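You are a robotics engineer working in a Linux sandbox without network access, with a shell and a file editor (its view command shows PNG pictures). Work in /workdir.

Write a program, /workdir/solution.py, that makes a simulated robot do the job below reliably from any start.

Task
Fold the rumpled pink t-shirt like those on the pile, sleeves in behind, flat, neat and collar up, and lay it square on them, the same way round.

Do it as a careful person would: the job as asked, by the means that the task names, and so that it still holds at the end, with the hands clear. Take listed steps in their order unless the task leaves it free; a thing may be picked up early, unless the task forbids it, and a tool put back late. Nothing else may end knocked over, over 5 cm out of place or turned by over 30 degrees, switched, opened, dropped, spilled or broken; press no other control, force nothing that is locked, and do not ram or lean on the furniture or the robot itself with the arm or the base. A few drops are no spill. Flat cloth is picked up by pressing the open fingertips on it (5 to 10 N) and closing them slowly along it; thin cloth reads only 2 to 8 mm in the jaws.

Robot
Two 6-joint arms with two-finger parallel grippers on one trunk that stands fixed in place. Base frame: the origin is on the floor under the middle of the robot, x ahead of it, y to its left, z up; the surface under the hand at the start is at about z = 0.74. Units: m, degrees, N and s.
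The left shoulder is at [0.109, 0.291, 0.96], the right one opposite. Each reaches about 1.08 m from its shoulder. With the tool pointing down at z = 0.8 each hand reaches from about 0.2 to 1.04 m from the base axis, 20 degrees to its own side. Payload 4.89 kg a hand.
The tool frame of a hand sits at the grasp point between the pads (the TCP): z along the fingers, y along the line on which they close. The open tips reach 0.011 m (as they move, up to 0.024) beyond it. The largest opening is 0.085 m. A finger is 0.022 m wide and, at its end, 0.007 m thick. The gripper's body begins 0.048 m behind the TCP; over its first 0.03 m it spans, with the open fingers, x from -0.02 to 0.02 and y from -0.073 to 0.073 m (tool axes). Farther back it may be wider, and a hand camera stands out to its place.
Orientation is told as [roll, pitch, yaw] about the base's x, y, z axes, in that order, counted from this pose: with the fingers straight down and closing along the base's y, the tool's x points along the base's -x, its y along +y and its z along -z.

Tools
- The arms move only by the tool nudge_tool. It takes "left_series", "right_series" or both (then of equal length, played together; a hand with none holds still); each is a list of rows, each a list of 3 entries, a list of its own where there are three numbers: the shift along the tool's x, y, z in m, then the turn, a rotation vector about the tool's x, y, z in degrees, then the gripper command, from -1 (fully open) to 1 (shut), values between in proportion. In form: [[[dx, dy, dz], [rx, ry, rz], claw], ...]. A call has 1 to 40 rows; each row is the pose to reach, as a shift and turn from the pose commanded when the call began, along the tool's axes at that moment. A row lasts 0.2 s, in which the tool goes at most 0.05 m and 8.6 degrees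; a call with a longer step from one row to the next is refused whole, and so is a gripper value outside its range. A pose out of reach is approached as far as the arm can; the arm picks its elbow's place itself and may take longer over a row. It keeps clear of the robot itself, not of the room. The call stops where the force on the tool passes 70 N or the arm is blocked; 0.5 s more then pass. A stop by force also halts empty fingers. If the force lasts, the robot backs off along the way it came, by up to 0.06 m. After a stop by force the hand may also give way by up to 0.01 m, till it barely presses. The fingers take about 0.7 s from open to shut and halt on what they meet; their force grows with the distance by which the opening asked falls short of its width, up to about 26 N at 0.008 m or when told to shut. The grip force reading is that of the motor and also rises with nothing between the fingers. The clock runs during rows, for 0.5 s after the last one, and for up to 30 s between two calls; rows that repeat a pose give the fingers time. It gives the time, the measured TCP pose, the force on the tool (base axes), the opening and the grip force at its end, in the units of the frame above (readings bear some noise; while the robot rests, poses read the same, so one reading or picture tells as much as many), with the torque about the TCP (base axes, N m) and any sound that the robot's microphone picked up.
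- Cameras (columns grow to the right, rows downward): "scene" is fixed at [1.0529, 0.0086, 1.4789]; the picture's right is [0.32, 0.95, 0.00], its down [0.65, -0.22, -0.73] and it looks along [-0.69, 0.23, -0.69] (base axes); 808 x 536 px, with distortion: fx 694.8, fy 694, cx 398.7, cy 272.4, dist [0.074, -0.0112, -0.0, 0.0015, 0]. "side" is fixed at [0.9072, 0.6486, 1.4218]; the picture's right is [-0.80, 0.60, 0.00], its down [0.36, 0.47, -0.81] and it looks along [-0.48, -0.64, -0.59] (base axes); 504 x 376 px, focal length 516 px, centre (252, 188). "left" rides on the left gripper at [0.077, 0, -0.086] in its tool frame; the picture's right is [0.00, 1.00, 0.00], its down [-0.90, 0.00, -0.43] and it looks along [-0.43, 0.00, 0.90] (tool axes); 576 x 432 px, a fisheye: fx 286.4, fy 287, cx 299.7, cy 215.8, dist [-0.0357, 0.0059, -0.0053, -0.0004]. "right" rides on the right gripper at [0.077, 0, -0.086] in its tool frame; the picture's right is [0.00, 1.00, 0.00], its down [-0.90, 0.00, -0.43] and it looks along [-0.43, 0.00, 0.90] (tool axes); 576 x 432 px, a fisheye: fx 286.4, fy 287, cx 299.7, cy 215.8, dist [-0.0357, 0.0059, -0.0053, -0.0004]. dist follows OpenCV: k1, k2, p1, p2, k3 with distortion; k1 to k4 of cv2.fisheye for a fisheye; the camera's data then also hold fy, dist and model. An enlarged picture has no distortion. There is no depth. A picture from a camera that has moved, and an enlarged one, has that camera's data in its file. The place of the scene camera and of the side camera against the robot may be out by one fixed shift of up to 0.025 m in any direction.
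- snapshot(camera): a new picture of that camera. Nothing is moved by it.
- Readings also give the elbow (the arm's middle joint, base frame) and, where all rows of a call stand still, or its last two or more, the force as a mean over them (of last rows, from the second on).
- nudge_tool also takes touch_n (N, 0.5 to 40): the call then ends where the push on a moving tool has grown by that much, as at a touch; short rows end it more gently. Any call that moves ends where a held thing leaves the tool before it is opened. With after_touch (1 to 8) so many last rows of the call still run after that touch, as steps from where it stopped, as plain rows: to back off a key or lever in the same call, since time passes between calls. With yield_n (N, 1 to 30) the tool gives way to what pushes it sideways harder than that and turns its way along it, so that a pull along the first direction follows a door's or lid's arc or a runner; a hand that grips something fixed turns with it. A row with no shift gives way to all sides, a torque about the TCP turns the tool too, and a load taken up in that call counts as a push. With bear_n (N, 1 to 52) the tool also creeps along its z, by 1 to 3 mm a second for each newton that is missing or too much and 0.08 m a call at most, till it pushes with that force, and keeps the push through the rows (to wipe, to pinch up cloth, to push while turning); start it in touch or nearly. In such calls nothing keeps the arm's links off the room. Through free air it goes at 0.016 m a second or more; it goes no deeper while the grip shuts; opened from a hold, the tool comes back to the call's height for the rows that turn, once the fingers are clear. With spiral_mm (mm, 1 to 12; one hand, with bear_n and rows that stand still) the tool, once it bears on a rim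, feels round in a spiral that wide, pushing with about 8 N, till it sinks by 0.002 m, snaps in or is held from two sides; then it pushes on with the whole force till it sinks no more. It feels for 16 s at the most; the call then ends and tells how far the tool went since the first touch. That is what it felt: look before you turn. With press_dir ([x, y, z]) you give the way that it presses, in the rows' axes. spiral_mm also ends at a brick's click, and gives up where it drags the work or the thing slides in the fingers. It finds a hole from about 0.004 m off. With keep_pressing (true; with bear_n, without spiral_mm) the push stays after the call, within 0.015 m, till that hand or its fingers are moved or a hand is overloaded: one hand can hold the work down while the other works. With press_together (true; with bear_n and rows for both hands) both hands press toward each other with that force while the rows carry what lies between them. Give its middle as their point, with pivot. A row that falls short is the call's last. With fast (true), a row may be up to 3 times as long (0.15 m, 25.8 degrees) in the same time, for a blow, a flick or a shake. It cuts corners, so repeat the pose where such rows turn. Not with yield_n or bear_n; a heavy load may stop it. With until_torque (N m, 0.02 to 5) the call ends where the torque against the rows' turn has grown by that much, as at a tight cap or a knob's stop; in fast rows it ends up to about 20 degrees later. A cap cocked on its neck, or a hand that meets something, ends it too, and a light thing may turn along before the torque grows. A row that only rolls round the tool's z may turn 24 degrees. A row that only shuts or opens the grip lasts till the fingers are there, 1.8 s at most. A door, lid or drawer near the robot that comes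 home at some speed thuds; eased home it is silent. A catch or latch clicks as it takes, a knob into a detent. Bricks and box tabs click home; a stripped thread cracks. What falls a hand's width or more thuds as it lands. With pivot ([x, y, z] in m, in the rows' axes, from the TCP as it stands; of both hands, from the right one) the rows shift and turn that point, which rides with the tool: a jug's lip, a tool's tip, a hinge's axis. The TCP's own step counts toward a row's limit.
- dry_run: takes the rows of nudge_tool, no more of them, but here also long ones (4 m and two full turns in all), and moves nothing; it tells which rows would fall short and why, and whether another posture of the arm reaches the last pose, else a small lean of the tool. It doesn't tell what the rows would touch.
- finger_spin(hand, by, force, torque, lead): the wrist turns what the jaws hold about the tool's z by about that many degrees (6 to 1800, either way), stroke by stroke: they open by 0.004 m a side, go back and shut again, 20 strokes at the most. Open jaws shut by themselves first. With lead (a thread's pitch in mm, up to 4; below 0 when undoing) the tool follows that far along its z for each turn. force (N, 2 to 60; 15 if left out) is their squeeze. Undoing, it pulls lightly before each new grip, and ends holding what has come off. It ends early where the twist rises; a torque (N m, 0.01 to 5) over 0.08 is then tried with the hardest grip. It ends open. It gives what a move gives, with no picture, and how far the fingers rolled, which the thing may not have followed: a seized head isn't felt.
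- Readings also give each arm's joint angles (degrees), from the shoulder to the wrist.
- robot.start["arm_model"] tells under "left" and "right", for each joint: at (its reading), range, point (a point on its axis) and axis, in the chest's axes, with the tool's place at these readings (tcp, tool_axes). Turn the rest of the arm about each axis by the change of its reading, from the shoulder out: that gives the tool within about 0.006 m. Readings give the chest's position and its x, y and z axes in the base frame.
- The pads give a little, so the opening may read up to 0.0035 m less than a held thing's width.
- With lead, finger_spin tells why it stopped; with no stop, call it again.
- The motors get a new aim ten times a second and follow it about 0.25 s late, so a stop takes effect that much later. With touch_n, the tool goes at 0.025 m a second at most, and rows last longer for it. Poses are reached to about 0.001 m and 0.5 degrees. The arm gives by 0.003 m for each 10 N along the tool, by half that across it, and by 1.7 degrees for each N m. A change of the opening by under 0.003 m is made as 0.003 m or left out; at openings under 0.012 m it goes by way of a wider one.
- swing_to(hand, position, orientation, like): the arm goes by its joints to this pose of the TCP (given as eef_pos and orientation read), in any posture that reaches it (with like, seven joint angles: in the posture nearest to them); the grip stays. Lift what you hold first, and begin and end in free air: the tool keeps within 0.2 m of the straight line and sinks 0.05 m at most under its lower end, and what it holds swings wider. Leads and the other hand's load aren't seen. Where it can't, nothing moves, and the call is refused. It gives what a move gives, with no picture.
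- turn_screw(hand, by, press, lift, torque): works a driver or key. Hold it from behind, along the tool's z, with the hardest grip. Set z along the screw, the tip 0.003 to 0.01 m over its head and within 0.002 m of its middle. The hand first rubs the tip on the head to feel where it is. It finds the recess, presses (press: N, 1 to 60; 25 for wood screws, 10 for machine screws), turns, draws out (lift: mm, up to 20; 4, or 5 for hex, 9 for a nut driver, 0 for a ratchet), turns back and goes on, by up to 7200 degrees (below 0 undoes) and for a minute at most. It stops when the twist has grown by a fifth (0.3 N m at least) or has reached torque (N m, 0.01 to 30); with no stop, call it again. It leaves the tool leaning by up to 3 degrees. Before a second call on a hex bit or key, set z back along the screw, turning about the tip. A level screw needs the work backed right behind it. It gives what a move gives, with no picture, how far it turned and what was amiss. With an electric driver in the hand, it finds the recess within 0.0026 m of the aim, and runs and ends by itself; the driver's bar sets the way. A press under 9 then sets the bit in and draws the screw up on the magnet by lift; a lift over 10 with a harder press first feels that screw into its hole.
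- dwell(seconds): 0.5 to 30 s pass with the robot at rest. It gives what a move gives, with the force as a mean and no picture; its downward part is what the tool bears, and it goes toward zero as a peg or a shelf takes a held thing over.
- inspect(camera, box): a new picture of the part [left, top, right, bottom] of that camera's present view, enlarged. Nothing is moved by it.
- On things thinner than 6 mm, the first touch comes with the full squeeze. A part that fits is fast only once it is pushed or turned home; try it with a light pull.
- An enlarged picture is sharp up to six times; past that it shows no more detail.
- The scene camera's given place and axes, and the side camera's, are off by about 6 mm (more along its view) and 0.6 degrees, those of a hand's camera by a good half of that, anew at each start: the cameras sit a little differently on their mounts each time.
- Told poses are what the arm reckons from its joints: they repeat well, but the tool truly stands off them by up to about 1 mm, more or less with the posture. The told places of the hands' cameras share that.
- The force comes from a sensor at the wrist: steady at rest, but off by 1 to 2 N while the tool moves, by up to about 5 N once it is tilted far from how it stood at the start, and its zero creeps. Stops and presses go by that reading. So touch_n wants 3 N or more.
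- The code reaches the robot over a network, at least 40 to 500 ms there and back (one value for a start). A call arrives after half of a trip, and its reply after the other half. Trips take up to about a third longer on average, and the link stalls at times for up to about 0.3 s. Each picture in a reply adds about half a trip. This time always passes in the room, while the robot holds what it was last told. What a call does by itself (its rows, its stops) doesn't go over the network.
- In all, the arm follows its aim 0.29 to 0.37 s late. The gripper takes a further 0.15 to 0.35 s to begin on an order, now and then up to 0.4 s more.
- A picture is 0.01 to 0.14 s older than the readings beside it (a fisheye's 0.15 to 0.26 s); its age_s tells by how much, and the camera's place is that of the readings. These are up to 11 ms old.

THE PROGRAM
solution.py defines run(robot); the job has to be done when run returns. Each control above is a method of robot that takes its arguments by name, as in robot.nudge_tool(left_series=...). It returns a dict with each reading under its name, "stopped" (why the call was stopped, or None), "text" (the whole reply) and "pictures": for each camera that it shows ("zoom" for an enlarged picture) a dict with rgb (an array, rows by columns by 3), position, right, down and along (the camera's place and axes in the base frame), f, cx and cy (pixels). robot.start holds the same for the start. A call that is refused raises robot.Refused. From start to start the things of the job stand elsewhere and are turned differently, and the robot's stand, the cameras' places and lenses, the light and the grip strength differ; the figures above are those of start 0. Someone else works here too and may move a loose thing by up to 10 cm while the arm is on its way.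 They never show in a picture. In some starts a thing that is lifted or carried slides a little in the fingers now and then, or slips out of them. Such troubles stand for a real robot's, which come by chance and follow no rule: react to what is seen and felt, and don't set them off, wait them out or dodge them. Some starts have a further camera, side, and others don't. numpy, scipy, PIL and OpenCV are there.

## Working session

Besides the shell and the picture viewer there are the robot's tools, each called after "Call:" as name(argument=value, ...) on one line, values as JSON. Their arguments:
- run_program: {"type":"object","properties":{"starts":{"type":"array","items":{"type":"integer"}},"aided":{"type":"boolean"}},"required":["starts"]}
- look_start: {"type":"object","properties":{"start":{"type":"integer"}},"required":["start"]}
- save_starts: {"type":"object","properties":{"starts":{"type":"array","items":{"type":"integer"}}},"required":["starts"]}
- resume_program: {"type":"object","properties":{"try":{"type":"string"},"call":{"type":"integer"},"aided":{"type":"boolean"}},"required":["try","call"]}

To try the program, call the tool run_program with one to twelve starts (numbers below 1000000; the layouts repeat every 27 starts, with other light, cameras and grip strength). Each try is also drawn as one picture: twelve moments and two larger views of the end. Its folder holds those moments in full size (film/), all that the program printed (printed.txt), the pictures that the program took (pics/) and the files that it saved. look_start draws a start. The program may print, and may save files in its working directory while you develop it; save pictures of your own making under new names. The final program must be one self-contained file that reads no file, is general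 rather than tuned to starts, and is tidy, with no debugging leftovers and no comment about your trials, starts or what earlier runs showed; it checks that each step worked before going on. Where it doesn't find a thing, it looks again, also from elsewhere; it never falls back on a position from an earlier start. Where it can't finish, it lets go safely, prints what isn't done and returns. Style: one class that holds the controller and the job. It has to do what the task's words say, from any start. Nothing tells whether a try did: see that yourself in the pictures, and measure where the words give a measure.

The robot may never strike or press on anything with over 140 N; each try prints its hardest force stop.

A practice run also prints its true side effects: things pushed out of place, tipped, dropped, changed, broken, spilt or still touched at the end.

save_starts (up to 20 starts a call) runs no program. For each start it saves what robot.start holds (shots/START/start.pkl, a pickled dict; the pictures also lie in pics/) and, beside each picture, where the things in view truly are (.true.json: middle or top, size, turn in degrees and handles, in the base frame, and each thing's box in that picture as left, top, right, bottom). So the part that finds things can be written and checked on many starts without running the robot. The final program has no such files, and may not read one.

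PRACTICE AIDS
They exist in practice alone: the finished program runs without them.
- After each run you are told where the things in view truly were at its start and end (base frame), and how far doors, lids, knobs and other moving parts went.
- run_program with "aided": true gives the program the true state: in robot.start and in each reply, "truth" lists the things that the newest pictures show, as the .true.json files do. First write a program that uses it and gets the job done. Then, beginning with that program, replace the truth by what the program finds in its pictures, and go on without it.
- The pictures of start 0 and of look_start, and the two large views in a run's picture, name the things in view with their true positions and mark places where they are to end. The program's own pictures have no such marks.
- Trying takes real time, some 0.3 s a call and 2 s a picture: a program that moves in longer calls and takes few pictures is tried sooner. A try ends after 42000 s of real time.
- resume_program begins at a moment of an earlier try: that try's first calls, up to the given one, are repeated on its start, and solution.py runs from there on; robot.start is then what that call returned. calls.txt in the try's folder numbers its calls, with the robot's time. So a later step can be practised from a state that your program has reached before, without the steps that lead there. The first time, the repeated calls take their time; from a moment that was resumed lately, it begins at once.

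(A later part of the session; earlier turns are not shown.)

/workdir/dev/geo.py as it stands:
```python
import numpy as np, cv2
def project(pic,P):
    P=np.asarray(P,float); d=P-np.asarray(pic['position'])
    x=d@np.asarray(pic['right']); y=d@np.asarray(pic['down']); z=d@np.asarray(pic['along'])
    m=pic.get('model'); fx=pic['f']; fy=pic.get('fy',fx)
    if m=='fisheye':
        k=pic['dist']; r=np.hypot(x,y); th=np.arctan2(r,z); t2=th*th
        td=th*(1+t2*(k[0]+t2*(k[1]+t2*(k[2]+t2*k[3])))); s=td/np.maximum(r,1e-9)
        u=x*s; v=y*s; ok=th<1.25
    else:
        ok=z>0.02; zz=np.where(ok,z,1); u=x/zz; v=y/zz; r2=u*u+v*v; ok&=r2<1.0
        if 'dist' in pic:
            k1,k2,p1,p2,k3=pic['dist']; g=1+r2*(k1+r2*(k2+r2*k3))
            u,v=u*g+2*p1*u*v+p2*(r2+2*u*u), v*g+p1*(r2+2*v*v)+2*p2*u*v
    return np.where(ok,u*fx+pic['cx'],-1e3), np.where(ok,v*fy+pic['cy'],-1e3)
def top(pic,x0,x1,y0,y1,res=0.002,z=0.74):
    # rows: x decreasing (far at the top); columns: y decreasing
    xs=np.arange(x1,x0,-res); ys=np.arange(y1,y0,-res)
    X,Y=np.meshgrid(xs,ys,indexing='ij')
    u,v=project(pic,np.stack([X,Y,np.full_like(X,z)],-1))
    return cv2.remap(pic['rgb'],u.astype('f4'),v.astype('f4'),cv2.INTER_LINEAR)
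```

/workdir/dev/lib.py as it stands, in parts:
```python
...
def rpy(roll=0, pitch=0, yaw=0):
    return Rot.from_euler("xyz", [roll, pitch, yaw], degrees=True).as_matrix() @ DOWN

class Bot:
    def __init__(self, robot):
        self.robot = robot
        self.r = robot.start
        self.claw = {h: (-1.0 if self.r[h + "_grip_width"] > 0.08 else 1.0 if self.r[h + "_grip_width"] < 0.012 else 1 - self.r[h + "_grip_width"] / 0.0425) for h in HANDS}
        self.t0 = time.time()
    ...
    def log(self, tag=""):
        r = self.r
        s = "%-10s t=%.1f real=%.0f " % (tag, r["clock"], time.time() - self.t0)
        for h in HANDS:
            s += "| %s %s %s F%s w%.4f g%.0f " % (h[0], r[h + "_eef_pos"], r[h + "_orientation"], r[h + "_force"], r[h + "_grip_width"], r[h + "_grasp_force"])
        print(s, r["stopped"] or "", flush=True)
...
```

View /workdir/runs/003_start0/film.png

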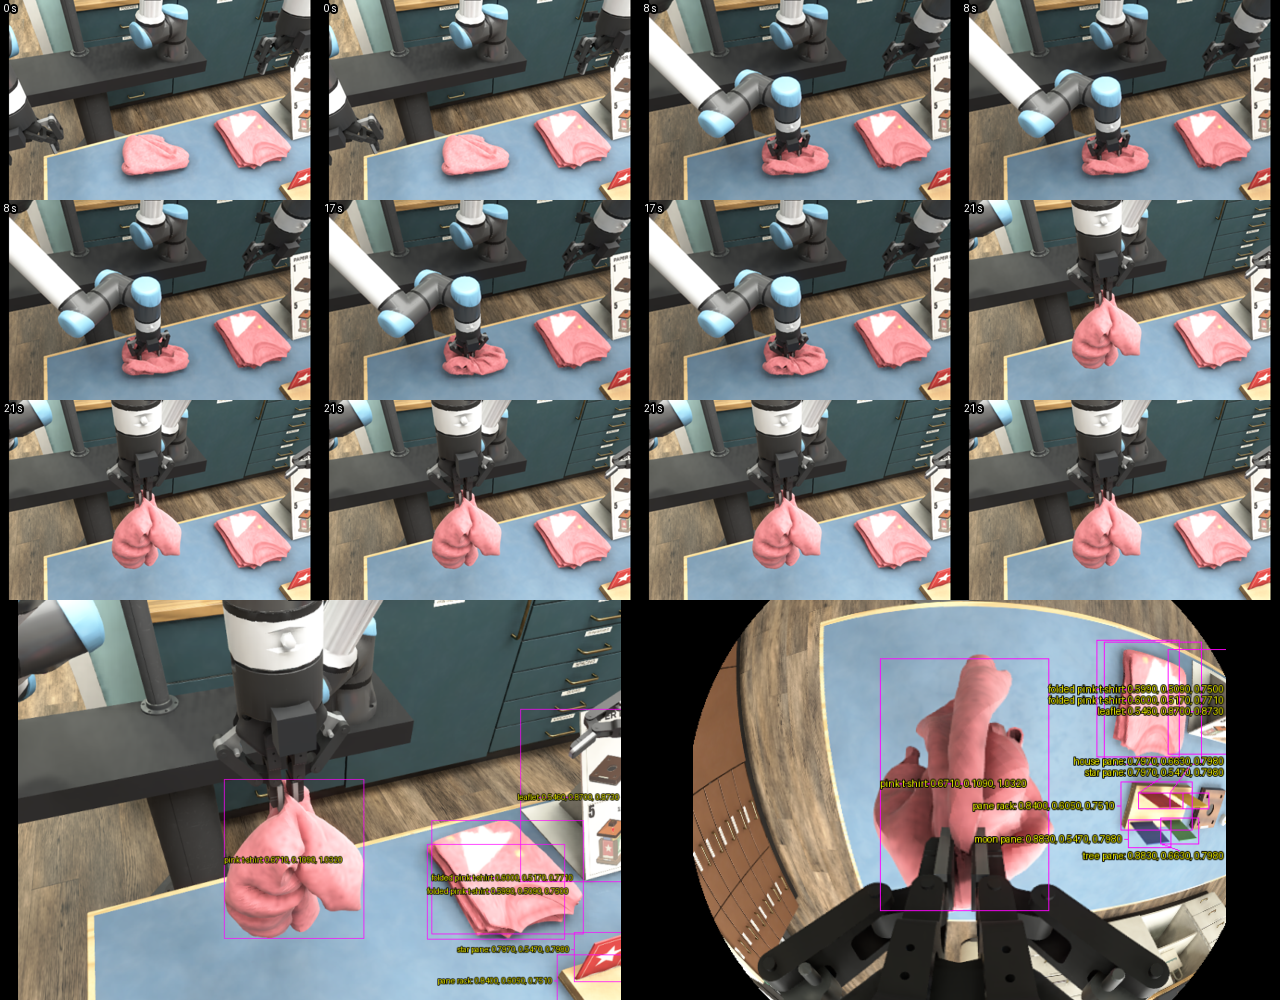

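```bash
cd /workdir; python3 -c "
from PIL import Image
M=Image.new('RGB',(1728,576))
for i,n in enumerate(['003_zoom','004_zoom','011_left']): M.paste(Image.open(f'runs/003_start0/pics/{n}.png'),(576*i,0))
M.save('pics/a.png')"; cat runs/003_start0/pics/004_zoom.json; ls -la runs
```

```text
{"position": [0.4976, 0.4994, 1.1535], "right": [-0.0022, 1.0, -0.0003], "down": [0.9837, 0.0023, 0.1796], "along": [0.1796, 0.0002, -0.9837], "f": 490.5, "cx": 287.0, "cy": 440.9, "age_s": 0.188}total 12
drwxr-xr-x 3 agent agent 4096 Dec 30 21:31 .
drwxr-xr-x 7 agent agent 4096 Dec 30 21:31 ..
drwxr-xr-x 4 agent agent 4096 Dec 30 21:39 003_start0
```

View /workdir/pics/a.png

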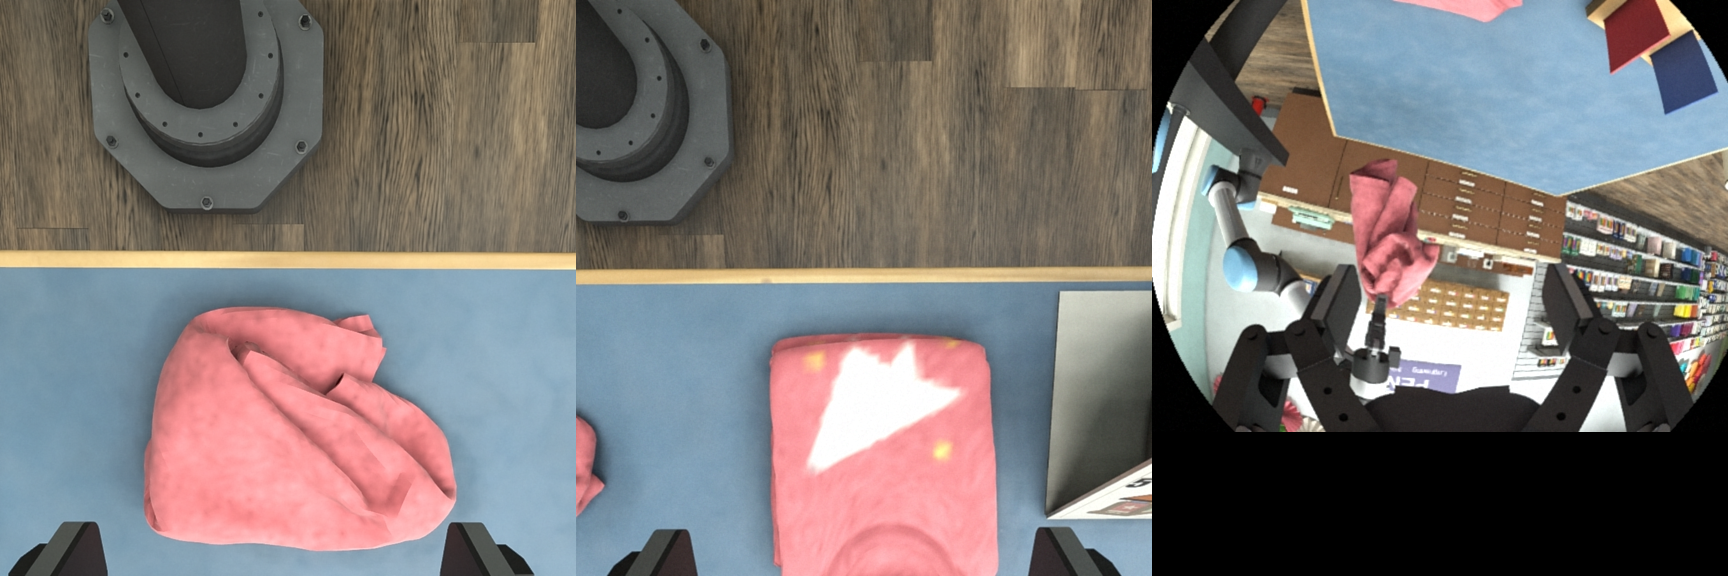

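```bash
cd /workdir; cat > dev/t1.py <<'E'
import pickle,json,glob,numpy as np,sys,cv2
sys.path.insert(0,'dev')
from geo import *
from lib import rpy
from PIL import Image
def elbow(hand,p,R):
    s=1 if hand=='left' else -1
    z=R[:,2]; w=np.asarray(p)-0.242*z-np.array([0.06,0.42*s,0.96])
    rho=np.hypot(w[0],w[1]); phi=np.arctan2(w[1],w[0])+s*np.arcsin(0.134/rho)
    e=np.array([np.cos(phi),np.sin(phi),0]); n=np.array([-np.sin(phi),np.cos(phi),0])
    a=np.cross(z,n); a/=np.linalg.norm(a); c=w-0.1*a
    D=np.hypot(c@e,c[2])
    j7=np.degrees(np.arctan2(R[:,1]@a,-R[:,0]@a))
    return np.degrees(phi),np.degrees(np.arccos((D*D-.425**2-.392**2)/(2*.425*.392))),j7
print(elbow('right',[0.5492, 0.1508, 1.0],rpy(-0.2, 14.9, 0.0)),'36.3 48.2 35.4')
print(elbow('left',[0.5497, 0.5002, 1.05],rpy(0, 15, 0.0)),'22.1 92.6 -21.4')
print(elbow('left',[0.6706, 0.5401, 1.0501],rpy(-19.2, -53.6, -58.4)))
for s in range(29):
    d=pickle.load(open(f'shots/{s}/start.pkl','rb'))
    out=[]
    for h in ('left','right'):
        p=d['pictures'][h]; R=rpy(*d[h+'_orientation'])
        out.append((np.round(R.T@(p['position']-d[h+'_eef_pos']),3).tolist(),np.round(R.T@p['along'],2).tolist(),p['f'],p['cx'],p['cy'],p['rgb'].shape[:2]))
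    if s<8: print(s,out,d['arm_model']['left']['point'][0])
    T=[t for f in glob.glob(f'shots/{s}/pics/*.true.json') for t in json.load(open(f))['things']]
    sh=[t for t in T if t['name']=='pink t-shirt'][0]
    o=[]
    for h in ('left','right'):
        p=d['pictures'][h]
        for P in (np.array(sh['centre'])+[0.02,0,0.03],np.array(sh['centre'])+[0.18,0,-0.03]):
            u,v=project(p,P); u=int(u);v=int(v)
            if 3<v<430: o.append(np.median(p['rgb'][v-3:v+4,u-3:u+4].reshape(-1,3),0).astype(int).tolist())
    print('   ',s,o)
E
python3 dev/t1.py
```

```text
(np.float64(36.31854202696304), np.float64(48.18217875380862), np.float64(35.370613472349596)) 36.3 48.2 35.4
(np.float64(22.15351047804019), np.float64(92.6658221125883), np.float64(21.468377453231206)) 22.1 92.6 -21.4
(np.float64(40.340697767983194), np.float64(77.06413506371983), np.float64(124.63445690721245))
0 [([0.077, -0.001, -0.086], [-0.43, 0.0, 0.9], 286.4, 299.7, 215.8, (432, 576)), ([0.077, 0.0, -0.087], [-0.43, 0.0, 0.9], 286.4, 299.7, 215.8, (432, 576))] [0.06, 0.42, 0.0]
    0 [[233, 183, 187], [139, 171, 195], [255, 254, 254], [205, 244, 255]]
1 [([0.078, 0.0, -0.087], [-0.43, 0.0, 0.9], 286.4, 299.7, 215.8, (432, 576)), ([0.077, -0.0, -0.086], [-0.43, 0.0, 0.9], 286.4, 299.7, 215.8, (432, 576))] [0.06, 0.42, 0.0]
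    1 [[244, 197, 199], [58, 50, 45], [255, 250, 252], [85, 77, 72]]
2 [([0.077, 0.001, -0.086], [-0.43, -0.0, 0.9], 286.4, 299.7, 215.8, (432, 576)), ([0.077, -0.0, -0.087], [-0.43, 0.0, 0.9], 286.4, 299.7, 215.8, (432, 576))] [0.06, 0.42, 0.0]
    2 [[255, 220, 225], [71, 65, 61], [255, 244, 247], [56, 51, 49]]
3 [([0.077, 0.0, -0.086], [-0.43, -0.0, 0.9], 286.4, 299.7, 215.8, (432, 576)), ([0.077, 0.001, -0.087], [-0.43, -0.0, 0.9], 286.4, 299.7, 215.8, (432, 576))] [0.06, 0.42, 0.0]
    3 [[239, 158, 165], [125, 158, 183], [255, 186, 189], [156, 189, 212]]
4 [([0.077, 0.001, -0.086], [-0.43, 0.0, 0.9], 286.4, 299.7, 215.8, (432, 576)), ([0.077, 0.0, -0.086], [-0.43, 0.0, 0.9], 286.4, 299.7, 215.8, (432, 576))] [0.06, 0.42, 0.0]
    4 [[255, 234, 239], [67, 58, 59], [251, 242, 250], [183, 211, 239]]
5 [([0.076, 0.0, -0.086], [-0.43, -0.0, 0.9], 286.4, 299.7, 215.8, (432, 576)), ([0.077, 0.0, -0.087], [-0.43, -0.0, 0.9], 286.4, 299.7, 215.8, (432, 576))] [0.06, 0.42, 0.0]
    5 [[229, 134, 139], [100, 125, 143], [250, 151, 160], [130, 156, 180]]
6 [([0.078, -0.0, -0.086], [-0.43, 0.0, 0.9], 286.4, 299.7, 215.8, (432, 576)), ([0.077, -0.0, -0.087], [-0.43, 0.0, 0.9], 286.4, 299.7, 215.8, (432, 576))] [0.06, 0.42, 0.0]
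    6 [[241, 158, 165], [115, 145, 167], [254, 190, 188], [161, 185, 200]]
7 [([0.076, -0.001, -0.086], [-0.43, 0.0, 0.9], 286.4, 299.7, 215.8, (432, 576)), ([0.077, 0.0, -0.086], [-0.43, -0.0, 0.9], 286.4, 299.7, 215.8, (432, 576))] [0.06, 0.42, 0.0]
    7 [[255, 174, 185], [118, 155, 184], [255, 213, 224], [177, 213, 248]]
    8 [[251, 197, 206], [145, 178, 211], [255, 246, 254], [169, 194, 221]]
    9 [[255, 211, 228], [152, 195, 236], [233, 169, 173], [158, 176, 194]]
    10 [[63, 53, 48], [129, 147, 161], [251, 208, 204], [30, 26, 26]]
    11 [[255, 155, 150], [127, 148, 157], [240, 151, 151], [133, 153, 166]]
    12 [[255, 232, 231], [89, 87, 82], [235, 218, 223], [166, 196, 219]]
    13 [[255, 189, 202], [152, 186, 221], [234, 162, 176], [135, 168, 199]]
    14 [[254, 172, 176], [127, 155, 175], [223, 176, 180], [38, 35, 33]]
    15 [[255, 255, 255], [127, 142, 154], [244, 239, 239], [63, 56, 53]]
    16 [[255, 215, 221], [159, 187, 216], [248, 174, 177], [76, 72, 67]]
    17 [[244, 184, 195], [134, 165, 196], [255, 236, 242], [106, 106, 103]]
    18 [[225, 129, 134], [108, 132, 150], [229, 145, 147], [121, 148, 165]]
    19 [[254, 215, 216], [177, 203, 223], [228, 204, 202], [87, 95, 101]]
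    20 [[236, 193, 201], [137, 169, 198], [252, 220, 227], [49, 48, 48]]
    21 [[72, 57, 60], [186, 219, 236], [255, 252, 255], [183, 223, 252]]
    22 [[116, 139, 153], [222, 169, 177], [129, 161, 184]]
    23 [[238, 161, 165], [123, 149, 170], [255, 188, 186], [161, 184, 198]]
    24 [[238, 147, 152], [113, 139, 159], [255, 165, 167], [40, 35, 34]]
    25 [[255, 179, 179], [141, 171, 189], [252, 172, 175], [150, 176, 193]]
    26 [[255, 201, 212], [153, 184, 221], [237, 193, 208], [133, 164, 198]]
    27 [[251, 160, 152], [145, 161, 166], [242, 169, 165], [146, 166, 177]]
    28 [[98, 78, 67], [169, 195, 211], [255, 237, 232], [22, 14, 10]]
```

```bash
cd /workdir; cat > dev/core.py <<'E'
import time
import pickle

import cv2
import numpy as np
from scipy import ndimage
from scipy.spatial.transform import Rotation

HANDS = ("left", "right")
OTHER = {"left": "right", "right": "left"}
SIDE = {"left": 1.0, "right": -1.0}
UP = np.array([0.0, 0.0, 1.0])
DOWN = np.diag([-1.0, 1.0, -1.0])
CAMERA = np.array([0.077, 0.0, -0.086])
OPEN = 0.085


def unit(v):
    v = np.asarray(v, float)
    return v / max(np.linalg.norm(v), 1e-9)


def along(angle):
    return np.array([np.cos(np.radians(angle)), np.sin(np.radians(angle))])


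def bearing(v):
    return float(np.degrees(np.arctan2(v[1], v[0])))


def wrap(angle, period=360.0):
    return (angle + period / 2) % period - period / 2


def at(xy, height):
    return np.array([xy[0], xy[1], height], float)


def turn(axis, angle):
    return Rotation.from_rotvec(unit(axis) * angle, degrees=True).as_matrix()


def attitude(yaw, lean=0.0, toward=None):
    """Tool axes: fingers down, turned by yaw, then their tips swung by `lean` toward a bearing."""
    d = along(yaw if toward is None else toward)
    return turn([d[1], -d[0], 0.0], lean) @ turn(UP, yaw) @ DOWN


def tip_length(opening):
    """How far the fingertips stand out beyond the TCP at this opening."""
    s = opening / 0.114 - 0.1045
    return 0.011 + 0.057 * (np.sqrt(1 - s * s) - 0.766)


def project(pic, points):
    d = np.asarray(points, float) - pic["position"]
    x, y, z = d @ pic["right"], d @ pic["down"], d @ pic["along"]
    if pic.get("model") == "fisheye":
        k = pic["dist"]
        r = np.maximum(np.hypot(x, y), 1e-9)
        t = np.arctan2(r, z)
        q = t * t
        s = t * (1 + q * (k[0] + q * (k[1] + q * (k[2] + q * k[3])))) / r
        u, v, ok = x * s, y * s, t < 1.0
    else:
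        ok = z > 0.02
        u, v = x / np.where(ok, z, 1.0), y / np.where(ok, z, 1.0)
    u = u * pic["f"] + pic["cx"]
    v = v * pic.get("fy", pic["f"]) + pic["cy"]
    rows, cols = pic["rgb"].shape[:2]
    return u, v, ok & (u > 1) & (v > 1) & (u < cols - 2) & (v < rows - 2)


def sample(pic, points):
    u, v, ok = project(pic, points)
    rgb = cv2.remap(pic["rgb"], u.astype("f4"), v.astype("f4"), cv2.INTER_LINEAR)
    rgb[~ok] = 0
    return rgb, ok


def colours(rgb):
    """Masks of table blue, shirt pink and white."""
    r, g, b = np.moveaxis(cv2.GaussianBlur(rgb.astype("f4"), (0, 0), 0.7), -1, 0)
    blue = (b - r > 0.05 * b + 2) & (g > r) & (b > 60) & (r > 0.35 * b)
    pink = (r > 70) & (g > 0.3 * r) & (b > 0.86 * g) & (r > b) & ((r - g > 0.22 * r) | ((r > 200) & (r - g > 12) & (b > g - 8)))
    white = (np.minimum(np.minimum(r, g), b) > 185) & ~blue & ~pink & (b > g - 22)
    return blue, pink, white


def disc(radius):
    return cv2.getStructuringElement(cv2.MORPH_ELLIPSE, (2 * radius + 1, 2 * radius + 1))


def opened(mask, radius):
    return cv2.morphologyEx(mask.astype("u1"), cv2.MORPH_OPEN, disc(radius)) > 0


def closed(mask, radius):
    return cv2.morphologyEx(mask.astype("u1"), cv2.MORPH_CLOSE, disc(radius)) > 0


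def grown(mask, radius):
    return cv2.dilate(mask.astype("u1"), disc(radius)) > 0


def blobs(mask, least=1):
    labels, n = ndimage.label(mask)
    sizes = np.bincount(labels.ravel())[1:]
    return [labels == i + 1 for i in np.argsort(-sizes) if sizes[i] >= least]


class Grid:
    def __init__(self, low, high, cell):
        self.low, self.cell = np.asarray(low, float), cell
        self.shape = tuple(np.ceil((np.asarray(high) - self.low) / cell).astype(int))
        self.xy = self.low + cell * np.moveaxis(np.indices(self.shape), 0, -1)

    def points(self, height):
        return np.dstack([self.xy, np.full(self.shape, height)])

    def index(self, xy):
        return (np.asarray(xy) - self.low) / self.cell

    def fill(self, polygon):
        mask = np.zeros(self.shape, "u1")
        cv2.fillPoly(mask, [np.round(self.index(polygon)[:, ::-1] * 16).astype("i4")], 1, shift=4)
        return mask > 0


class Core:
    def __init__(self, robot):
        self.robot = robot
        self.state = robot.start
        self.origin = np.array([0.0, 0.0, 0.74])
        self.axes = np.eye(3)
        self.grip = {h: OPEN if self.width(h) > 0.08 else 0.0 if self.width(h) < 0.015 else self.width(h) for h in HANDS}
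        self.level = dict.fromkeys(HANDS, 0.0)
        self.t0 = time.time()
        self.saved = 0

    def local(self, p):
        return self.axes.T @ (np.asarray(p, float) - self.origin)

    def pos(self, hand):
        return self.local(self.state[hand + "_eef_pos"])

    def rot(self, hand):
        return self.axes.T @ Rotation.from_euler("xyz", self.state[hand + "_orientation"], degrees=True).as_matrix() @ DOWN

    def width(self, hand):
        return self.state[hand + "_grip_width"]

    def force(self, hand):
        return self.axes.T @ np.asarray(self.state[hand + "_force"], float)

    def shoulder(self, hand):
        return self.local(np.add(self.state["chest position"], [0.06, 0.42 * SIDE[hand], 0.0]))

    def heading(self, hand, xy):
        w = np.asarray(xy)[:2] - self.shoulder(hand)[:2]
        return bearing(w) + SIDE[hand] * np.degrees(np.arcsin(min(1.0, 0.134 / np.linalg.norm(w))))

    def slack(self, hand, p, R):
        """How much reach the arm has to spare at this pose; below zero it is out of reach."""
        wrist = p - 0.242 * R[:, 2]
        e = at(along(self.heading(hand, wrist)), 0.0)
        a = np.cross(R[:, 2], np.cross(UP, e))
        if np.linalg.norm(a) < 0.35:
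            return -1.0
        a = unit(a)
        if abs(np.arctan2(R[:, 1] @ a, -R[:, 0] @ a)) > np.radians(168):
            return -1.0
        c = wrist - 0.1 * a - self.shoulder(hand)
        span = np.hypot(c @ e, c[2])
        return min(0.812 - span, span - 0.16)

    def log(self, tag):
        s = "%-9s t=%.1f real=%.0f" % (tag, self.state["clock"], time.time() - self.t0)
        for h in HANDS:
            s += " | %s %s F%s w%.4f g%.0f" % (h[0], np.round(self.pos(h), 3).tolist(), np.round(self.force(h), 1).tolist(), self.width(h), self.state[h + "_grasp_force"])
        print(s, (self.state["stopped"] or "")[:70], flush=True)

    def move(self, ways, speed=0.22, tag="", **options):
        """Take each hand through its waypoints (position, axes, opening, least rows); None keeps a value."""
        fast = speed > 0.24
        now = {h: (self.pos(h), self.rot(h), self.grip[h]) for h in ways}
        paths = {h: [] for h in ways}
        for k in range(max(map(len, ways.values()))):
            goal, n = {}, 1
            for h, way in ways.items():
                given = (tuple(way[k] if k < len(way) else ()) + (None,) * 4)[:4]
                p, R, w = (a if b is None else b for a, b in zip(now[h], given))
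                spin = Rotation.from_matrix(now[h][1].T @ R).as_rotvec()
                goal[h] = (p, R, w, spin)
                n = max(n, given[3] or 1, np.linalg.norm(p - now[h][0]) / (0.2 * speed), np.degrees(np.linalg.norm(spin)) / (18.0 if fast else 8.0))
            n = int(np.ceil(n - 1e-6))
            for h, (p, R, w, spin) in goal.items():
                p0, R0, w0 = now[h]
                for s in np.arange(1, n + 1) / n:
                    paths[h].append((p0 + s * (p - p0), R0 @ Rotation.from_rotvec(s * spin).as_matrix(), w0 + s * (w - w0)))
                now[h] = (p, R, w)
        count = len(next(iter(paths.values())))
        if fast:
            options["fast"] = True
        for first in range(0, count, 40):
            series = {}
            for h, path in paths.items():
                p0, R0 = self.pos(h), self.rot(h)
                series[h + "_series"] = [[(R0.T @ (p - p0)).tolist(), Rotation.from_matrix(R0.T @ R).as_rotvec(degrees=True).tolist(),
                                          float(np.clip(1 - 2 * w / OPEN, -1, 1))] for p, R, w in path[first:first + 40]]
                self.grip[h] = path[first:first + 40][-1][2]
            self.state = self.robot.nudge_tool(**series, **options)
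            self.log(tag)
            off = max(np.linalg.norm(self.pos(h) - path[first:first + 40][-1][0]) for h, path in paths.items())
            if off > 0.012 and not options.get("touch_n"):
                print("   SHORT %.3f" % off, [l for l in self.state["text"].split("\n") if ":" not in l[:28] or "stopped" in l])
            if self.state["stopped"] or off > 0.03:
                return False
        return True

    def picture(self, camera, box=None):
        if box is None:
            pic = self.robot.snapshot(camera=camera)["pictures"][camera]
        else:
            pic = self.robot.inspect(camera=camera, box=box)["pictures"]["zoom"]
        return self.localised(pic)

    def localised(self, pic):
        pic = dict(pic, position=self.local(pic["position"]))
        for k in ("right", "down", "along"):
            pic[k] = self.axes.T @ np.asarray(pic[k], float)
        return pic

    def survey(self):
        self.move({h: [(np.array([0.42, 0.28 * SIDE[h] + 0.04, 0.54]), attitude(0, 3), OPEN)] for h in HANDS}, speed=0.35, tag="survey")
        pics = [self.picture(h) for h in HANDS]
        return self.read_table(pics)

    def read_table(self, pics):
        grid = Grid([0.1, -0.9], [1.25, 0.95], 0.004)
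        views = [colours(sample(p, grid.points(0.0))[0]) for p in pics]
        blue = opened(np.any([v[0] for v in views], 0), 2)
        table = blobs(blue)[0]
        hull = grid.fill(cv2.convexHull(grid.xy[table].astype("f4"))[:, 0])
        raised = [colours(sample(p, grid.points(0.03))[0]) for p in pics]
        pink = np.any([v[1] for v in raised], 0) & ~np.any([v[0] for v in raised], 0) & hull
        white = np.any([v[2] for v in raised], 0) & ~np.any([v[0] for v in raised], 0) & hull
        things = blobs(opened(ndimage.binary_fill_holes(closed(pink, 1) | (white & grown(opened(pink, 2), 8))), 9), 600)[:2]
        things.sort(key=lambda m: (m & white).sum() / m.sum() + m.sum() * grid.cell ** 2 * 10)
        heap, pile = (grid.xy[m].mean(0) for m in things)
        rim = grid.xy[grown(table, 1) & ~table & ~cv2.erode(hull.astype("u1"), disc(3)).astype(bool)]
        def sharpness(a):
            return sum((np.bincount(np.round((rim @ along(a + q) + 2) / 0.004).astype(int)) ** 2).sum() for q in (0, 90))
        angle = max(np.arange(0, 90, 0.5), key=sharpness)
        angle = bearing(pile - heap) - 90 + wrap(angle - bearing(pile - heap), 90)
        R = turn(UP, angle)
        uv = grid.xy[table] @ R[:2, :2]
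        heap, pile = heap @ R[:2, :2], pile @ R[:2, :2]
        near = np.percentile(uv[abs(uv[:, 1] - heap[1]) < 0.2, 0], 0.1)
        right = np.percentile(uv[abs(uv[:, 0] - heap[0]) < 0.2, 1], 0.1)
        corner = np.array([near, right])
        self.origin = self.origin + R @ at(corner, 0.0)
        self.axes = R
        self.heap, self.pile = heap - corner, pile - corner
        outline = cv2.convexHull((grid.xy[things[1]] @ R[:2, :2] - corner).astype("f4"))[:, 0]
        self.pile_outline = outline
        self.span = float(outline[:, 1].min())
        self.grid = Grid([-0.08, -0.08], [0.78, 0.86], 0.002)
        print("table", np.round(self.origin, 3), angle, "heap", np.round(self.heap, 3), "pile", np.round(self.pile, 3), "span %.3f" % self.span)

    def cloth(self, pics, height=0.006):
        """Top view and mask of the loose shirt."""
        g = self.grid
        seen = [sample(p, g.points(height)) for p in pics]
        views = [colours(s[0]) for s in seen]
        blue, pink, white = (np.any([v[i] for v in views], 0) for i in range(3))
        pile = grown(g.fill(self.pile_outline), 8)
        for p in pics:
            eye = p["position"]
            shade = eye[:2] + (self.pile_outline - eye[:2]) * (eye[2] - height) / (eye[2] - 0.05)
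            if len(pics) == 1:
                pile |= grown(g.fill(shade), 8)
        on_table = (g.xy > 0.002).all(-1)
        mask = (pink | (white & on_table)) & ~blue & ~pile
        mask = ndimage.binary_fill_holes(opened(closed(mask, 2), 2))
        parts = [m for m in blobs(mask, 300)[:4]]
        mask = max(parts, key=lambda m: (m & pink).sum()) if parts else np.zeros(g.shape, bool)
        return mask, [s[0] for s in seen]

    def truth(self):
        for t in self.state.get("truth", []):
            if t["name"] == "pink t-shirt":
                return np.array([self.local(p) for p in t["own_corners"] + [t["neck"]]]), t["lies_open"]
        return None, None

    def keep(self, tag, pics, mask=None, rgbs=(), marks=()):
        keys, lies = self.truth()
        print("  keep", self.saved, tag, lies, None if keys is None else np.round(keys, 3).tolist(), flush=True)
        pickle.dump(dict(pics=pics, keys=keys, lies=lies, tag=tag, origin=self.origin, axes=self.axes, pile=self.pile_outline,
                         hands={h: (self.pos(h), self.rot(h), self.width(h)) for h in HANDS}), open("k%02d_%s.pkl" % (self.saved, tag), "wb"))
        if mask is not None:
            out = []
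            for rgb in rgbs:
                im = rgb.copy()
                im[grown(mask, 1) & ~mask] = (0, 255, 0)
                for m in marks:
                    cv2.circle(im, tuple(int(c) for c in self.grid.index(m[:2])[::-1]), 4, (0, 0, 0), -1)
                if keys is not None:
                    for k, c in zip(keys, [(255, 0, 0), (255, 128, 0), (0, 0, 255), (0, 200, 255), (255, 255, 0)]):
                        cv2.circle(im, tuple(int(c) for c in self.grid.index(k[:2])[::-1]), 3, c, -1)
                out.append(im[::-1, ::-1])
            cv2.imwrite("k%02d_%s.jpg" % (self.saved, tag), np.hstack(out)[..., ::-1])
        self.saved += 1

    def eye(self, hand, place, target, yaw=None, ahead=10.0):
        """Tool pose that puts the hand's camera at `place`, with `target` in the clear part of its picture."""
        d = np.asarray(target, float) - place
        yaw = bearing(d) if yaw is None else yaw
        R = attitude(yaw, np.degrees(np.arctan2(d[:2] @ along(yaw), -d[2])) - ahead)
        return place - R @ CAMERA, R

    def overlook(self, hand, target, height=0.52, aside=0.14):
        """The nearest thing to a straight-down view of target that the arm reaches."""
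        yaw = 0.5 * bearing(target - self.shoulder(hand)[:2]) + 0.5 * bearing(self.axes[0, :2])
        for back in np.arange(0.08, 0.6, 0.02):
            place = at(target - back * along(yaw) + aside * SIDE[hand] * along(yaw + 90), height)
            p, R = self.eye(hand, place, at(target, 0.0), yaw, 8.0)
            if self.slack(hand, p, R) > 0.02:
                break
        return p, R

    def reachable(self, hand, p, yaw, margin=0.015, most=75):
        """Tool axes with this yaw and the least outward lean with which the arm reaches p."""
        toward = bearing(p[:2] - self.shoulder(hand)[:2])
        leans = [attitude(yaw, lean, toward) for lean in range(0, most + 1, 3)]
        return next((R for R in leans if self.slack(hand, p, R) > margin), max(leans, key=lambda R: self.slack(hand, p, R)))

    def feel_table(self, spots):
        for h, xy in spots.items():
            R = attitude(self.heading(h, xy))
            p = self.pos(h)
            self.move({h: [(at(xy, 0.2), R, 0.05), (at(xy, 0.04),)]}, speed=0.35, tag="feel")
            self.move({h: [(at(xy, 0.0),)]}, speed=0.02, touch_n=5, tag="feel")
            self.level[h] = self.pos(h)[2] + 0.0003 * self.force(h)[2] - tip_length(0.05)
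            print("level", h, self.level[h])
            self.move({h: [(at(xy, 0.2),), (p, attitude(bearing(self.axes[0, :2])), OPEN)]}, speed=0.35, tag="feel")
E
cat > dev/t2.py <<'E'
import sys,pickle; sys.path.insert(0,'dev')
from core import *
class R: pass
for s in [0,1,2,4,7,8,10,14,15,16,19,21]:
    r=R(); r.start=pickle.load(open(f'shots/{s}/start.pkl','rb'))
    c=Core(r)
    try: c.read_table([c.localised(r.start['pictures'][h]) for h in HANDS])
    except Exception as e: print(s,e)
print({tuple(pickle.load(open(f'shots/{s}/start.pkl','rb'))['left_eef_pos'][:2]):s for s in range(27)},file=open('dev/ids.txt','w'))
E
python3 dev/t2.py
```

```text
table [1.213 0.944 0.74 ] -180.5 heap [0.615 0.436] pile [0.643 0.805] span 0.689
table [ 0.496 -0.132  0.74 ] 0.0 heap [0.216 0.363] pile [0.166 0.701] span 0.600
table [ 0.54  -0.328  0.74 ] 0.0 heap [0.163 0.285] pile [0.175 0.713] span 0.608
table [ 0.496 -0.528  0.74 ] 0.0 heap [0.16  0.364] pile [0.162 0.697] span 0.596
table [ 0.444 -0.276  0.74 ] 0.0 heap [0.233 0.321] pile [0.178 0.609] span 0.520
table [ 0.444 -0.18   0.74 ] 0.0 heap [0.153 0.326] pile [0.171 0.693] span 0.604
table [ 0.548 -0.176  0.74 ] 0.0 heap [0.195 0.336] pile [0.175 0.604] span 0.508
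table [ 0.596 -0.276  0.74 ] 0.0 heap [0.197 0.338] pile [0.153 0.641] span 0.552
table [ 0.596 -0.18   0.74 ] 0.0 heap [0.118 0.311] pile [0.204 0.634] span 0.544
table [ 0.26  -0.084  0.74 ] -45.0 heap [0.196 0.345] pile [0.146 0.63 ] span 0.535
table [ 0.496 -0.184  0.74 ] 0.0 heap [0.138 0.399] pile [0.144 0.668] span 0.572
table [ 0.544 -0.196  0.74 ] 0.0 heap [0.145 0.39 ] pile [0.172 0.631] span 0.536
```

```bash
cd /workdir; python3 - <<'E'
s=open('dev/core.py').read()
s=s.replace("things.sort(key=lambda m: (m & white).sum() / m.sum() + m.sum() * grid.cell ** 2 * 10)",
"things.sort(key=lambda m: m.sum() ** 2 / np.prod(cv2.minAreaRect(np.argwhere(m).astype(\"f4\"))[1]))")
open('dev/core.py','w').write(s)
E
python3 dev/t2.py | head -3
cat > dev/e2.py <<'E'


class Exp(Core):
    def pinch(self, spots, opening=0.05, variant=0, press=0.0005, above=0.09):
        """spots: hand -> (xy, closing direction)"""
        poses = {}
        for h, (xy, closing) in spots.items():
            base = self.heading(h, xy)
            yaw = base + wrap(closing - 90 - base, 180)
            toward = yaw
            R = next((R for R in (attitude(yaw, l) for l in range(0, 25, 3)) if self.slack(h, at(xy, 0.02), R) > 0.004), attitude(yaw, 24))
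            poses[h] = (np.asarray(xy), R)
        z = lambda h, w, d: self.level[h] + tip_length(w) * -poses[h][1][2, 2] + 0.011 * abs(poses[h][1][2, 0]) + d
        self.move({h: [(at(xy, above), R, opening)] for h, (xy, R) in poses.items()}, speed=0.4, tag="above")
        if variant == 2:
            self.move({h: [(at(xy, z(h, opening, 0.02)),), (at(xy, z(h, opening, 0.003)),)] for h, (xy, R) in poses.items()}, tag="down")
            self.move({h: [(None, None, None, 2), (None, None, 0.0)] for h in poses}, bear_n=7, tag="close")
        else:
            self.move({h: [(at(xy, z(h, opening, 0.02)),), (at(xy, z(h, opening, 0.005)),), (at(xy, z(h, opening, -press + 0.002)),)] for h, (xy, R) in poses.items()}, tag="down")
            if variant == 0:
                self.move({h: [(at(xy, z(h, 0.0, -press + 0.001)), None, 0.0), (None, None, None, 4)] for h, (xy, R) in poses.items()}, tag="close")
            else:
                self.move({h: [(at(xy, z(h, 0.02, -press + 0.001)), None, 0.0, 5), (None, None, None, 2)] for h, (xy, R) in poses.items()}, tag="close")

    def hang_length(self, hand, pic):
        top = self.pos(hand)
        side = np.cross(UP, unit(at(top - pic["position"], 0.0)))
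        g = Grid([-0.03, -0.25], [top[2] + 0.05, 0.25], 0.003)
        pts = top - g.xy[..., :1] * UP + g.xy[..., 1:] * side
        rgb = sample(pic, pts)[0]
        blue, pink, white = colours(rgb)
        parts = blobs(opened(closed(pink, 2), 2), 100)
        parts = [m for m in parts if (abs(g.xy[m][:, 1]) < 0.06).any() and g.xy[m][:, 0].min() < 0.2]
        if not parts:
            return 0.3, rgb
        return float(g.xy[parts[0]][:, 0].max()), rgb

    def string_out(self, hand):
        other = OTHER[hand]
        s = SIDE[hand]
        C = self.centre
        way = np.array([0.0, s])
        top = at(C - 0.02 * way, 0.68)
        yaw = self.heading(hand, C)
        Rt = self.reachable(hand, top, yaw)
        p0 = self.pos(hand)
        watch = self.eye(other, at(C - 0.40 * way - [0.22, 0], 0.42), at(C, 0.30))
        self.move({hand: [(p0 + 0.12 * UP,), (top, Rt)], other: [(self.pos(other) + 0.12 * UP - 0.1 * at(way, 0) if self.pos(other)[2] < 0.3 else None, None, OPEN), watch]}, speed=0.4, tag="hang")
        if self.shake:
            self.move({hand: [(top - 0.09 * UP,), (top,), (top - 0.09 * UP,), (top,), (top, None, None, 2)]}, speed=0.7, tag="shake")
        pic = self.picture(other)
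        length, rgb = self.hang_length(hand, pic)
        print("hang length %.3f" % length)
        self.keep("hang", [pic])
        cv2.imwrite("h%02d.jpg" % self.saved, rgb[..., ::-1])
        length = np.clip(length, 0.25, 0.66)
        lay = min(0.26, length - 0.1)
        touch = at(top, length + 0.01)
        end = at(top[:2] + (lay + 0.01) * way, length - lay)
        view = self.overlook(other, C - 0.03 * way, 0.36, 0.08)
        self.move({hand: [(touch, self.reachable(hand, touch, yaw)), (end, self.reachable(hand, end, yaw))], other: [(), view]}, speed=0.3, tag="lay")
        pic = self.picture(other)
        mask, rgbs = self.cloth([pic], 0.012)
        pts = self.grid.xy[mask]
        d = np.linalg.norm(pts - end[:2], axis=1) * ((pts - end[:2]) @ way < -0.05)
        tip = pts[np.argmax(d)]
        body = pts[np.linalg.norm(pts - tip, axis=1) < 0.06].mean(0)
        out = unit(tip - body)
        self.keep("tip", [pic], mask, rgbs, [tip, tip - 0.025 * out])
        return tip, out, length

    def look(self, tag):
        C = np.array([0.24, self.span / 2])
        self.move({h: [(self.pos(h) + 0.08 * UP if self.pos(h)[2] < 0.15 else None, None, OPEN), self.overlook(h, C, 0.55, 0.22)] for h in HANDS}, speed=0.45, tag="look")
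        pics = [self.picture(h) for h in HANDS]
        mask, rgbs = self.cloth(pics)
        self.keep(tag, pics, mask, rgbs)
        return mask

    def spread(self, gap, feel, near):
        """Both hands hold the shirt: stretch it and lay it, drawing toward the robot."""
        mid = self.span / 2
        far = near + 0.36
        def pose(h, u, z, g):
            p = np.array([u, mid + SIDE[h] * g / 2, z])
            return p, self.reachable(h, p, -SIDE[h] * 0.0 + self.yaw[h])
        self.yaw = {h: bearing(-self.rot(h)[:2, 0]) for h in HANDS}
        self.move({h: [(self.pos(h) + 0.1 * UP,), pose(h, far - 0.12, 0.55, gap)] for h in HANDS}, speed=0.35, tag="raise")
        if feel:
            self.move({h: [(self.pos(h) + [0, SIDE[h] * 0.13, 0],)] for h in HANDS}, speed=0.05, touch_n=3, tag="feel")
            gap = self.pos("left")[1] - self.pos("right")[1] - 0.02
            print("gap", gap)
        pics = [self.picture(c) for c in ("scene", "side")]
        self.keep("held", pics)
        self.move({h: [pose(h, far, 0.42, gap), pose(h, near + 0.02, 0.06, gap), pose(h, near, 0.035, gap)] for h in HANDS}, speed=0.24, tag="laydown")
        self.move({h: [(None, None, 0.06)] for h in HANDS}, tag="release")

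    def go(self, n):
        variant = n % 3
        self.shake = (n // 3) % 2
        print("variant", variant, "shake", self.shake)
        self.survey()
        C = np.array([0.22, self.span / 2])
        while C[0] > 0.14 and min(self.slack(h, at(C + [0.04, -0.06 * SIDE[h]], 0.02), attitude(self.heading(h, C))) for h in HANDS) < 0.02:
            C[0] -= 0.01
        self.centre = C
        print("centre", C)
        for h in HANDS:
            self.feel_table({h: np.array([0.06, 0.06]) if h == "right" or self.slack(h, np.array([0.06, 0.06, 0.02]), attitude(0)) > 0.02 else np.array([0.37, self.span - 0.03])})
        mask = self.look("start")
        pts = self.grid.xy[mask]
        c = pts.mean(0)
        hand = max(HANDS, key=lambda h: self.slack(h, at(c, 0.02), attitude(self.heading(h, c))))
        R = attitude(self.heading(hand, c))
        if n % 2:
            self.move({hand: [(at(c, 0.14), R, 0.05), (at(c, 0.055),), (None, None, 0.0)]}, speed=0.3, tag="grab")
        else:
            tip = pts[np.argmax(np.linalg.norm(pts - c, axis=1))]
            out = unit(tip - c)
            self.pinch({hand: (tip - 0.03 * out, bearing(out) + 90)}, variant=variant, press=-0.004, above=0.12)
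        for k in range(2):
            tip, out, length = self.string_out(hand)
            other = OTHER[hand]
            self.pinch({other: (tip - 0.025 * out, bearing(out) + 90)}, variant=variant)
            if k == 0:
                self.move({hand: [(None, None, OPEN)]}, tag="drop")
            hand = other
        self.spread(max(0.3, length - 0.12), True, 0.05)
        self.look("diag")


def run(robot):
    n = IDS.get(tuple(robot.start["left_eef_pos"][:2]), 0)
    Exp(robot).go(n)
E
(cat dev/core.py; echo -n "IDS = "; cat dev/ids.txt; cat dev/e2.py) > solution.py
cat > dev/fake.py <<'E'
"""Kinematic stand-in for the robot: catches code errors before a slow try."""
import pickle, numpy as np, copy, sys, os, importlib.util
from scipy.spatial.transform import Rotation as Ro
DOWN=np.diag([-1.,1,-1])
class Fake:
    class Refused(Exception): pass
    def __init__(s,n):
        s.start=pickle.load(open(f'/workdir/shots/{n}/start.pkl','rb')); s.st=copy.deepcopy(s.start); s.st['pictures']={}
    def nudge_tool(s,left_series=None,right_series=None,fast=False,**k):
        for h,rows in (('left',left_series),('right',right_series)):
            if not rows: continue
            assert len(rows)<=40
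            p=np.zeros(3); r=Ro.identity()
            for d,rv,c in rows:
                q=Ro.from_rotvec(rv,degrees=True)
                assert np.linalg.norm(np.array(d)-p)<=(0.15 if fast else 0.05),(d,p)
                assert np.degrees((r.inv()*q).magnitude())<=(25.8 if fast else 8.6)
                assert -1<=c<=1
                p=np.array(d); r=q
            R=Ro.from_euler('xyz',s.st[h+'_orientation'],degrees=True).as_matrix()@DOWN
            s.st[h+'_eef_pos']=(np.array(s.st[h+'_eef_pos'])+R@p).tolist()
            s.st[h+'_orientation']=Ro.from_matrix(R@r.as_matrix()@DOWN).as_euler('xyz',degrees=True).tolist()
            s.st[h+'_grip_width']=max(0.004,(1-c)/2*0.085); n=len(rows)
        s.st['clock']+=0.2*n+0.7
        return copy.deepcopy(s.st)
    def snapshot(s,camera): return dict(s.st,pictures={camera:s.start['pictures'][camera]})
    def inspect(s,camera,box): return dict(s.st,pictures={'zoom':s.start['pictures'][camera]})
    def dwell(s,seconds): return copy.deepcopy(s.st)
if __name__=='__main__':
    sp=importlib.util.spec_from_file_location('sol','/workdir/solution.py'); m=importlib.util.module_from_spec(sp); sp.loader.exec_module(m)
    os.makedirs('/tmp/fake',exist_ok=True); os.chdir('/tmp/fake')
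    for n in sys.argv[1:]: m.run(Fake(int(n)))
E
python3 dev/fake.py 1 | cut -c1-150
```

```text
table [ 0.441 -0.179  0.74 ] -0.5 heap [0.119 0.325] pile [0.148 0.693] span 0.605
table [ 0.496 -0.132  0.74 ] 0.0 heap [0.216 0.363] pile [0.166 0.701] span 0.600
table [ 0.54  -0.328  0.74 ] 0.0 heap [0.163 0.285] pile [0.175 0.713] span 0.608
variant 1 shake 0
survey    t=1.7 real=0 | l [0.42, 0.32, 0.54] F[0.0, 0.0, 0.0] w0.0850 g0 | r [0.42, -0.24, 0.54] F[0.0, 0.0, 0.0] w0.0850 g0 
table [ 0.496 -0.132  0.74 ] 0.0 heap [0.216 0.363] pile [0.166 0.701] span 0.600
centre [0.14       0.30000001]
feel      t=4.6 real=0 | l [0.06, 0.06, 0.04] F[0.0, 0.0, 0.0] w0.0500 g0 | r [-0.076, -0.108, 0.54] F[0.0, 0.0, 0.0] w0.0850 g0 
feel      t=7.3 real=0 | l [0.06, 0.06, 0.0] F[0.0, 0.0, 0.0] w0.0500 g0 | r [-0.076, -0.108, 0.54] F[0.0, 0.0, 0.0] w0.0850 g0 
level left -0.021062715985754637
feel      t=10.2 real=0 | l [-0.076, 0.452, 0.54] F[0.0, 0.0, 0.0] w0.0850 g0 | r [-0.076, -0.108, 0.54] F[0.0, 0.0, 0.0] w0.0850 g0 
feel      t=12.7 real=0 | l [-0.076, 0.452, 0.54] F[0.0, 0.0, 0.0] w0.0850 g0 | r [0.06, 0.06, 0.04] F[0.0, 0.0, 0.0] w0.0500 g0 
feel      t=15.4 real=0 | l [-0.076, 0.452, 0.54] F[0.0, 0.0, 0.0] w0.0850 g0 | r [0.06, 0.06, 0.0] F[0.0, 0.0, 0.0] w0.0500 g0 
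level right -0.021062715985754637
feel      t=17.9 real=0 | l [-0.076, 0.452, 0.54] F[0.0, 0.0, 0.0] w0.0850 g0 | r [-0.076, -0.108, 0.54] F[0.0, 0.0, 0.0] w0.0850 g0 
look      t=19.8 real=0 | l [0.276, 0.517, 0.464] F[0.0, 0.0, 0.0] w0.0850 g0 | r [0.25, 0.069, 0.476] F[0.0, 0.0, 0.0] w0.0850 g0 
  keep 0 start None None
grab      t=22.5 real=0 | l [0.233, 0.364, 0.055] F[0.0, 0.0, 0.0] w0.0040 g0 | r [0.25, 0.069, 0.476] F[0.0, 0.0, 0.0] w0.0850 g0 
hang      t=25.0 real=0 | l [0.14, 0.28, 0.68] F[0.0, 0.0, 0.0] w0.0040 g0 | r [-0.027, -0.003, 0.454] F[0.0, 0.0, 0.0] w0.0850 g0 
hang length 0.300
  keep 1 hang None None
lay       t=28.3 real=0 | l [0.14, 0.49, 0.1] F[0.0, 0.0, 0.0] w0.0040 g0 | r [0.173, 0.197, 0.28] F[0.0, 0.0, 0.0] w0.0850 g0 
  keep 2 tip None None
above     t=29.8 real=0 | l [0.14, 0.49, 0.1] F[0.0, 0.0, 0.0] w0.0040 g0 | r [0.315, 0.341, 0.09] F[0.0, 0.0, 0.0] w0.0500 g0 
down      t=31.3 real=0 | l [0.14, 0.49, 0.1] F[0.0, 0.0, 0.0] w0.0040 g0 | r [0.315, 0.341, 0.004] F[0.0, 0.0, 0.0] w0.0500 g0 
close     t=33.4 real=0 | l [0.14, 0.49, 0.1] F[0.0, 0.0, 0.0] w0.0040 g0 | r [0.315, 0.341, 0.006] F[0.0, 0.0, 0.0] w0.0040 g0 
drop      t=34.3 real=0 | l [0.14, 0.49, 0.1] F[0.0, 0.0, 0.0] w0.0850 g0 | r [0.315, 0.341, 0.006] F[0.0, 0.0, 0.0] w0.0040 g0 
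hang      t=37.0 real=0 | l [-0.027, 0.603, 0.454] F[0.0, 0.0, 0.0] w0.0850 g0 | r [0.14, 0.32, 0.68] F[0.0, 0.0, 0.0] w0.0040 g0 
hang length 0.300
  keep 3 hang None None
lay       t=40.3 real=0 | l [0.158, 0.408, 0.28] F[0.0, 0.0, 0.0] w0.0850 g0 | r [0.14, 0.11, 0.1] F[0.0, 0.0, 0.0] w0.0040 g0 
  keep 4 tip None None
above     t=42.2 real=0 | l [0.196, 0.465, 0.09] F[0.0, 0.0, 0.0] w0.0500 g0 | r [0.14, 0.11, 0.1] F[0.0, 0.0, 0.0] w0.0040 g0 
down      t=43.7 real=1 | l [0.196, 0.465, 0.002] F[0.0, 0.0, 0.0] w0.0500 g0 | r [0.14, 0.11, 0.1] F[0.0, 0.0, 0.0] w0.0040 g0 
close     t=45.8 real=1 | l [0.196, 0.465, 0.004] F[0.0, 0.0, 0.0] w0.0040 g0 | r [0.14, 0.11, 0.1] F[0.0, 0.0, 0.0] w0.0040 g0 
raise     t=48.3 real=1 | l [0.29, 0.45, 0.55] F[0.0, 0.0, 0.0] w0.0040 g0 | r [0.29, 0.15, 0.55] F[0.0, 0.0, 0.0] w0.0040 g0 
feel      t=51.6 real=1 | l [0.29, 0.58, 0.55] F[0.0, 0.0, 0.0] w0.0040 g0 | r [0.29, 0.02, 0.55] F[0.0, 0.0, 0.0] w0.0040 g0 
gap 0.54
  keep 5 held None None
laydown   t=55.5 real=1 | l [0.05, 0.57, 0.035] F[0.0, 0.0, 0.0] w0.0040 g0 | r [0.05, 0.03, 0.035] F[0.0, 0.0, 0.0] w0.0040 g0 
release   t=56.4 real=1 | l [0.05, 0.57, 0.035] F[0.0, 0.0, 0.0] w0.0600 g0 | r [0.05, 0.03, 0.035] F[0.0, 0.0, 0.0] w0.0600 g0 
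look      t=58.5 real=1 | l [0.276, 0.517, 0.464] F[0.0, 0.0, 0.0] w0.0850 g0 | r [0.25, 0.069, 0.476] F[0.0, 0.0, 0.0] w0.0850 g0 
  keep 6 diag None None
```

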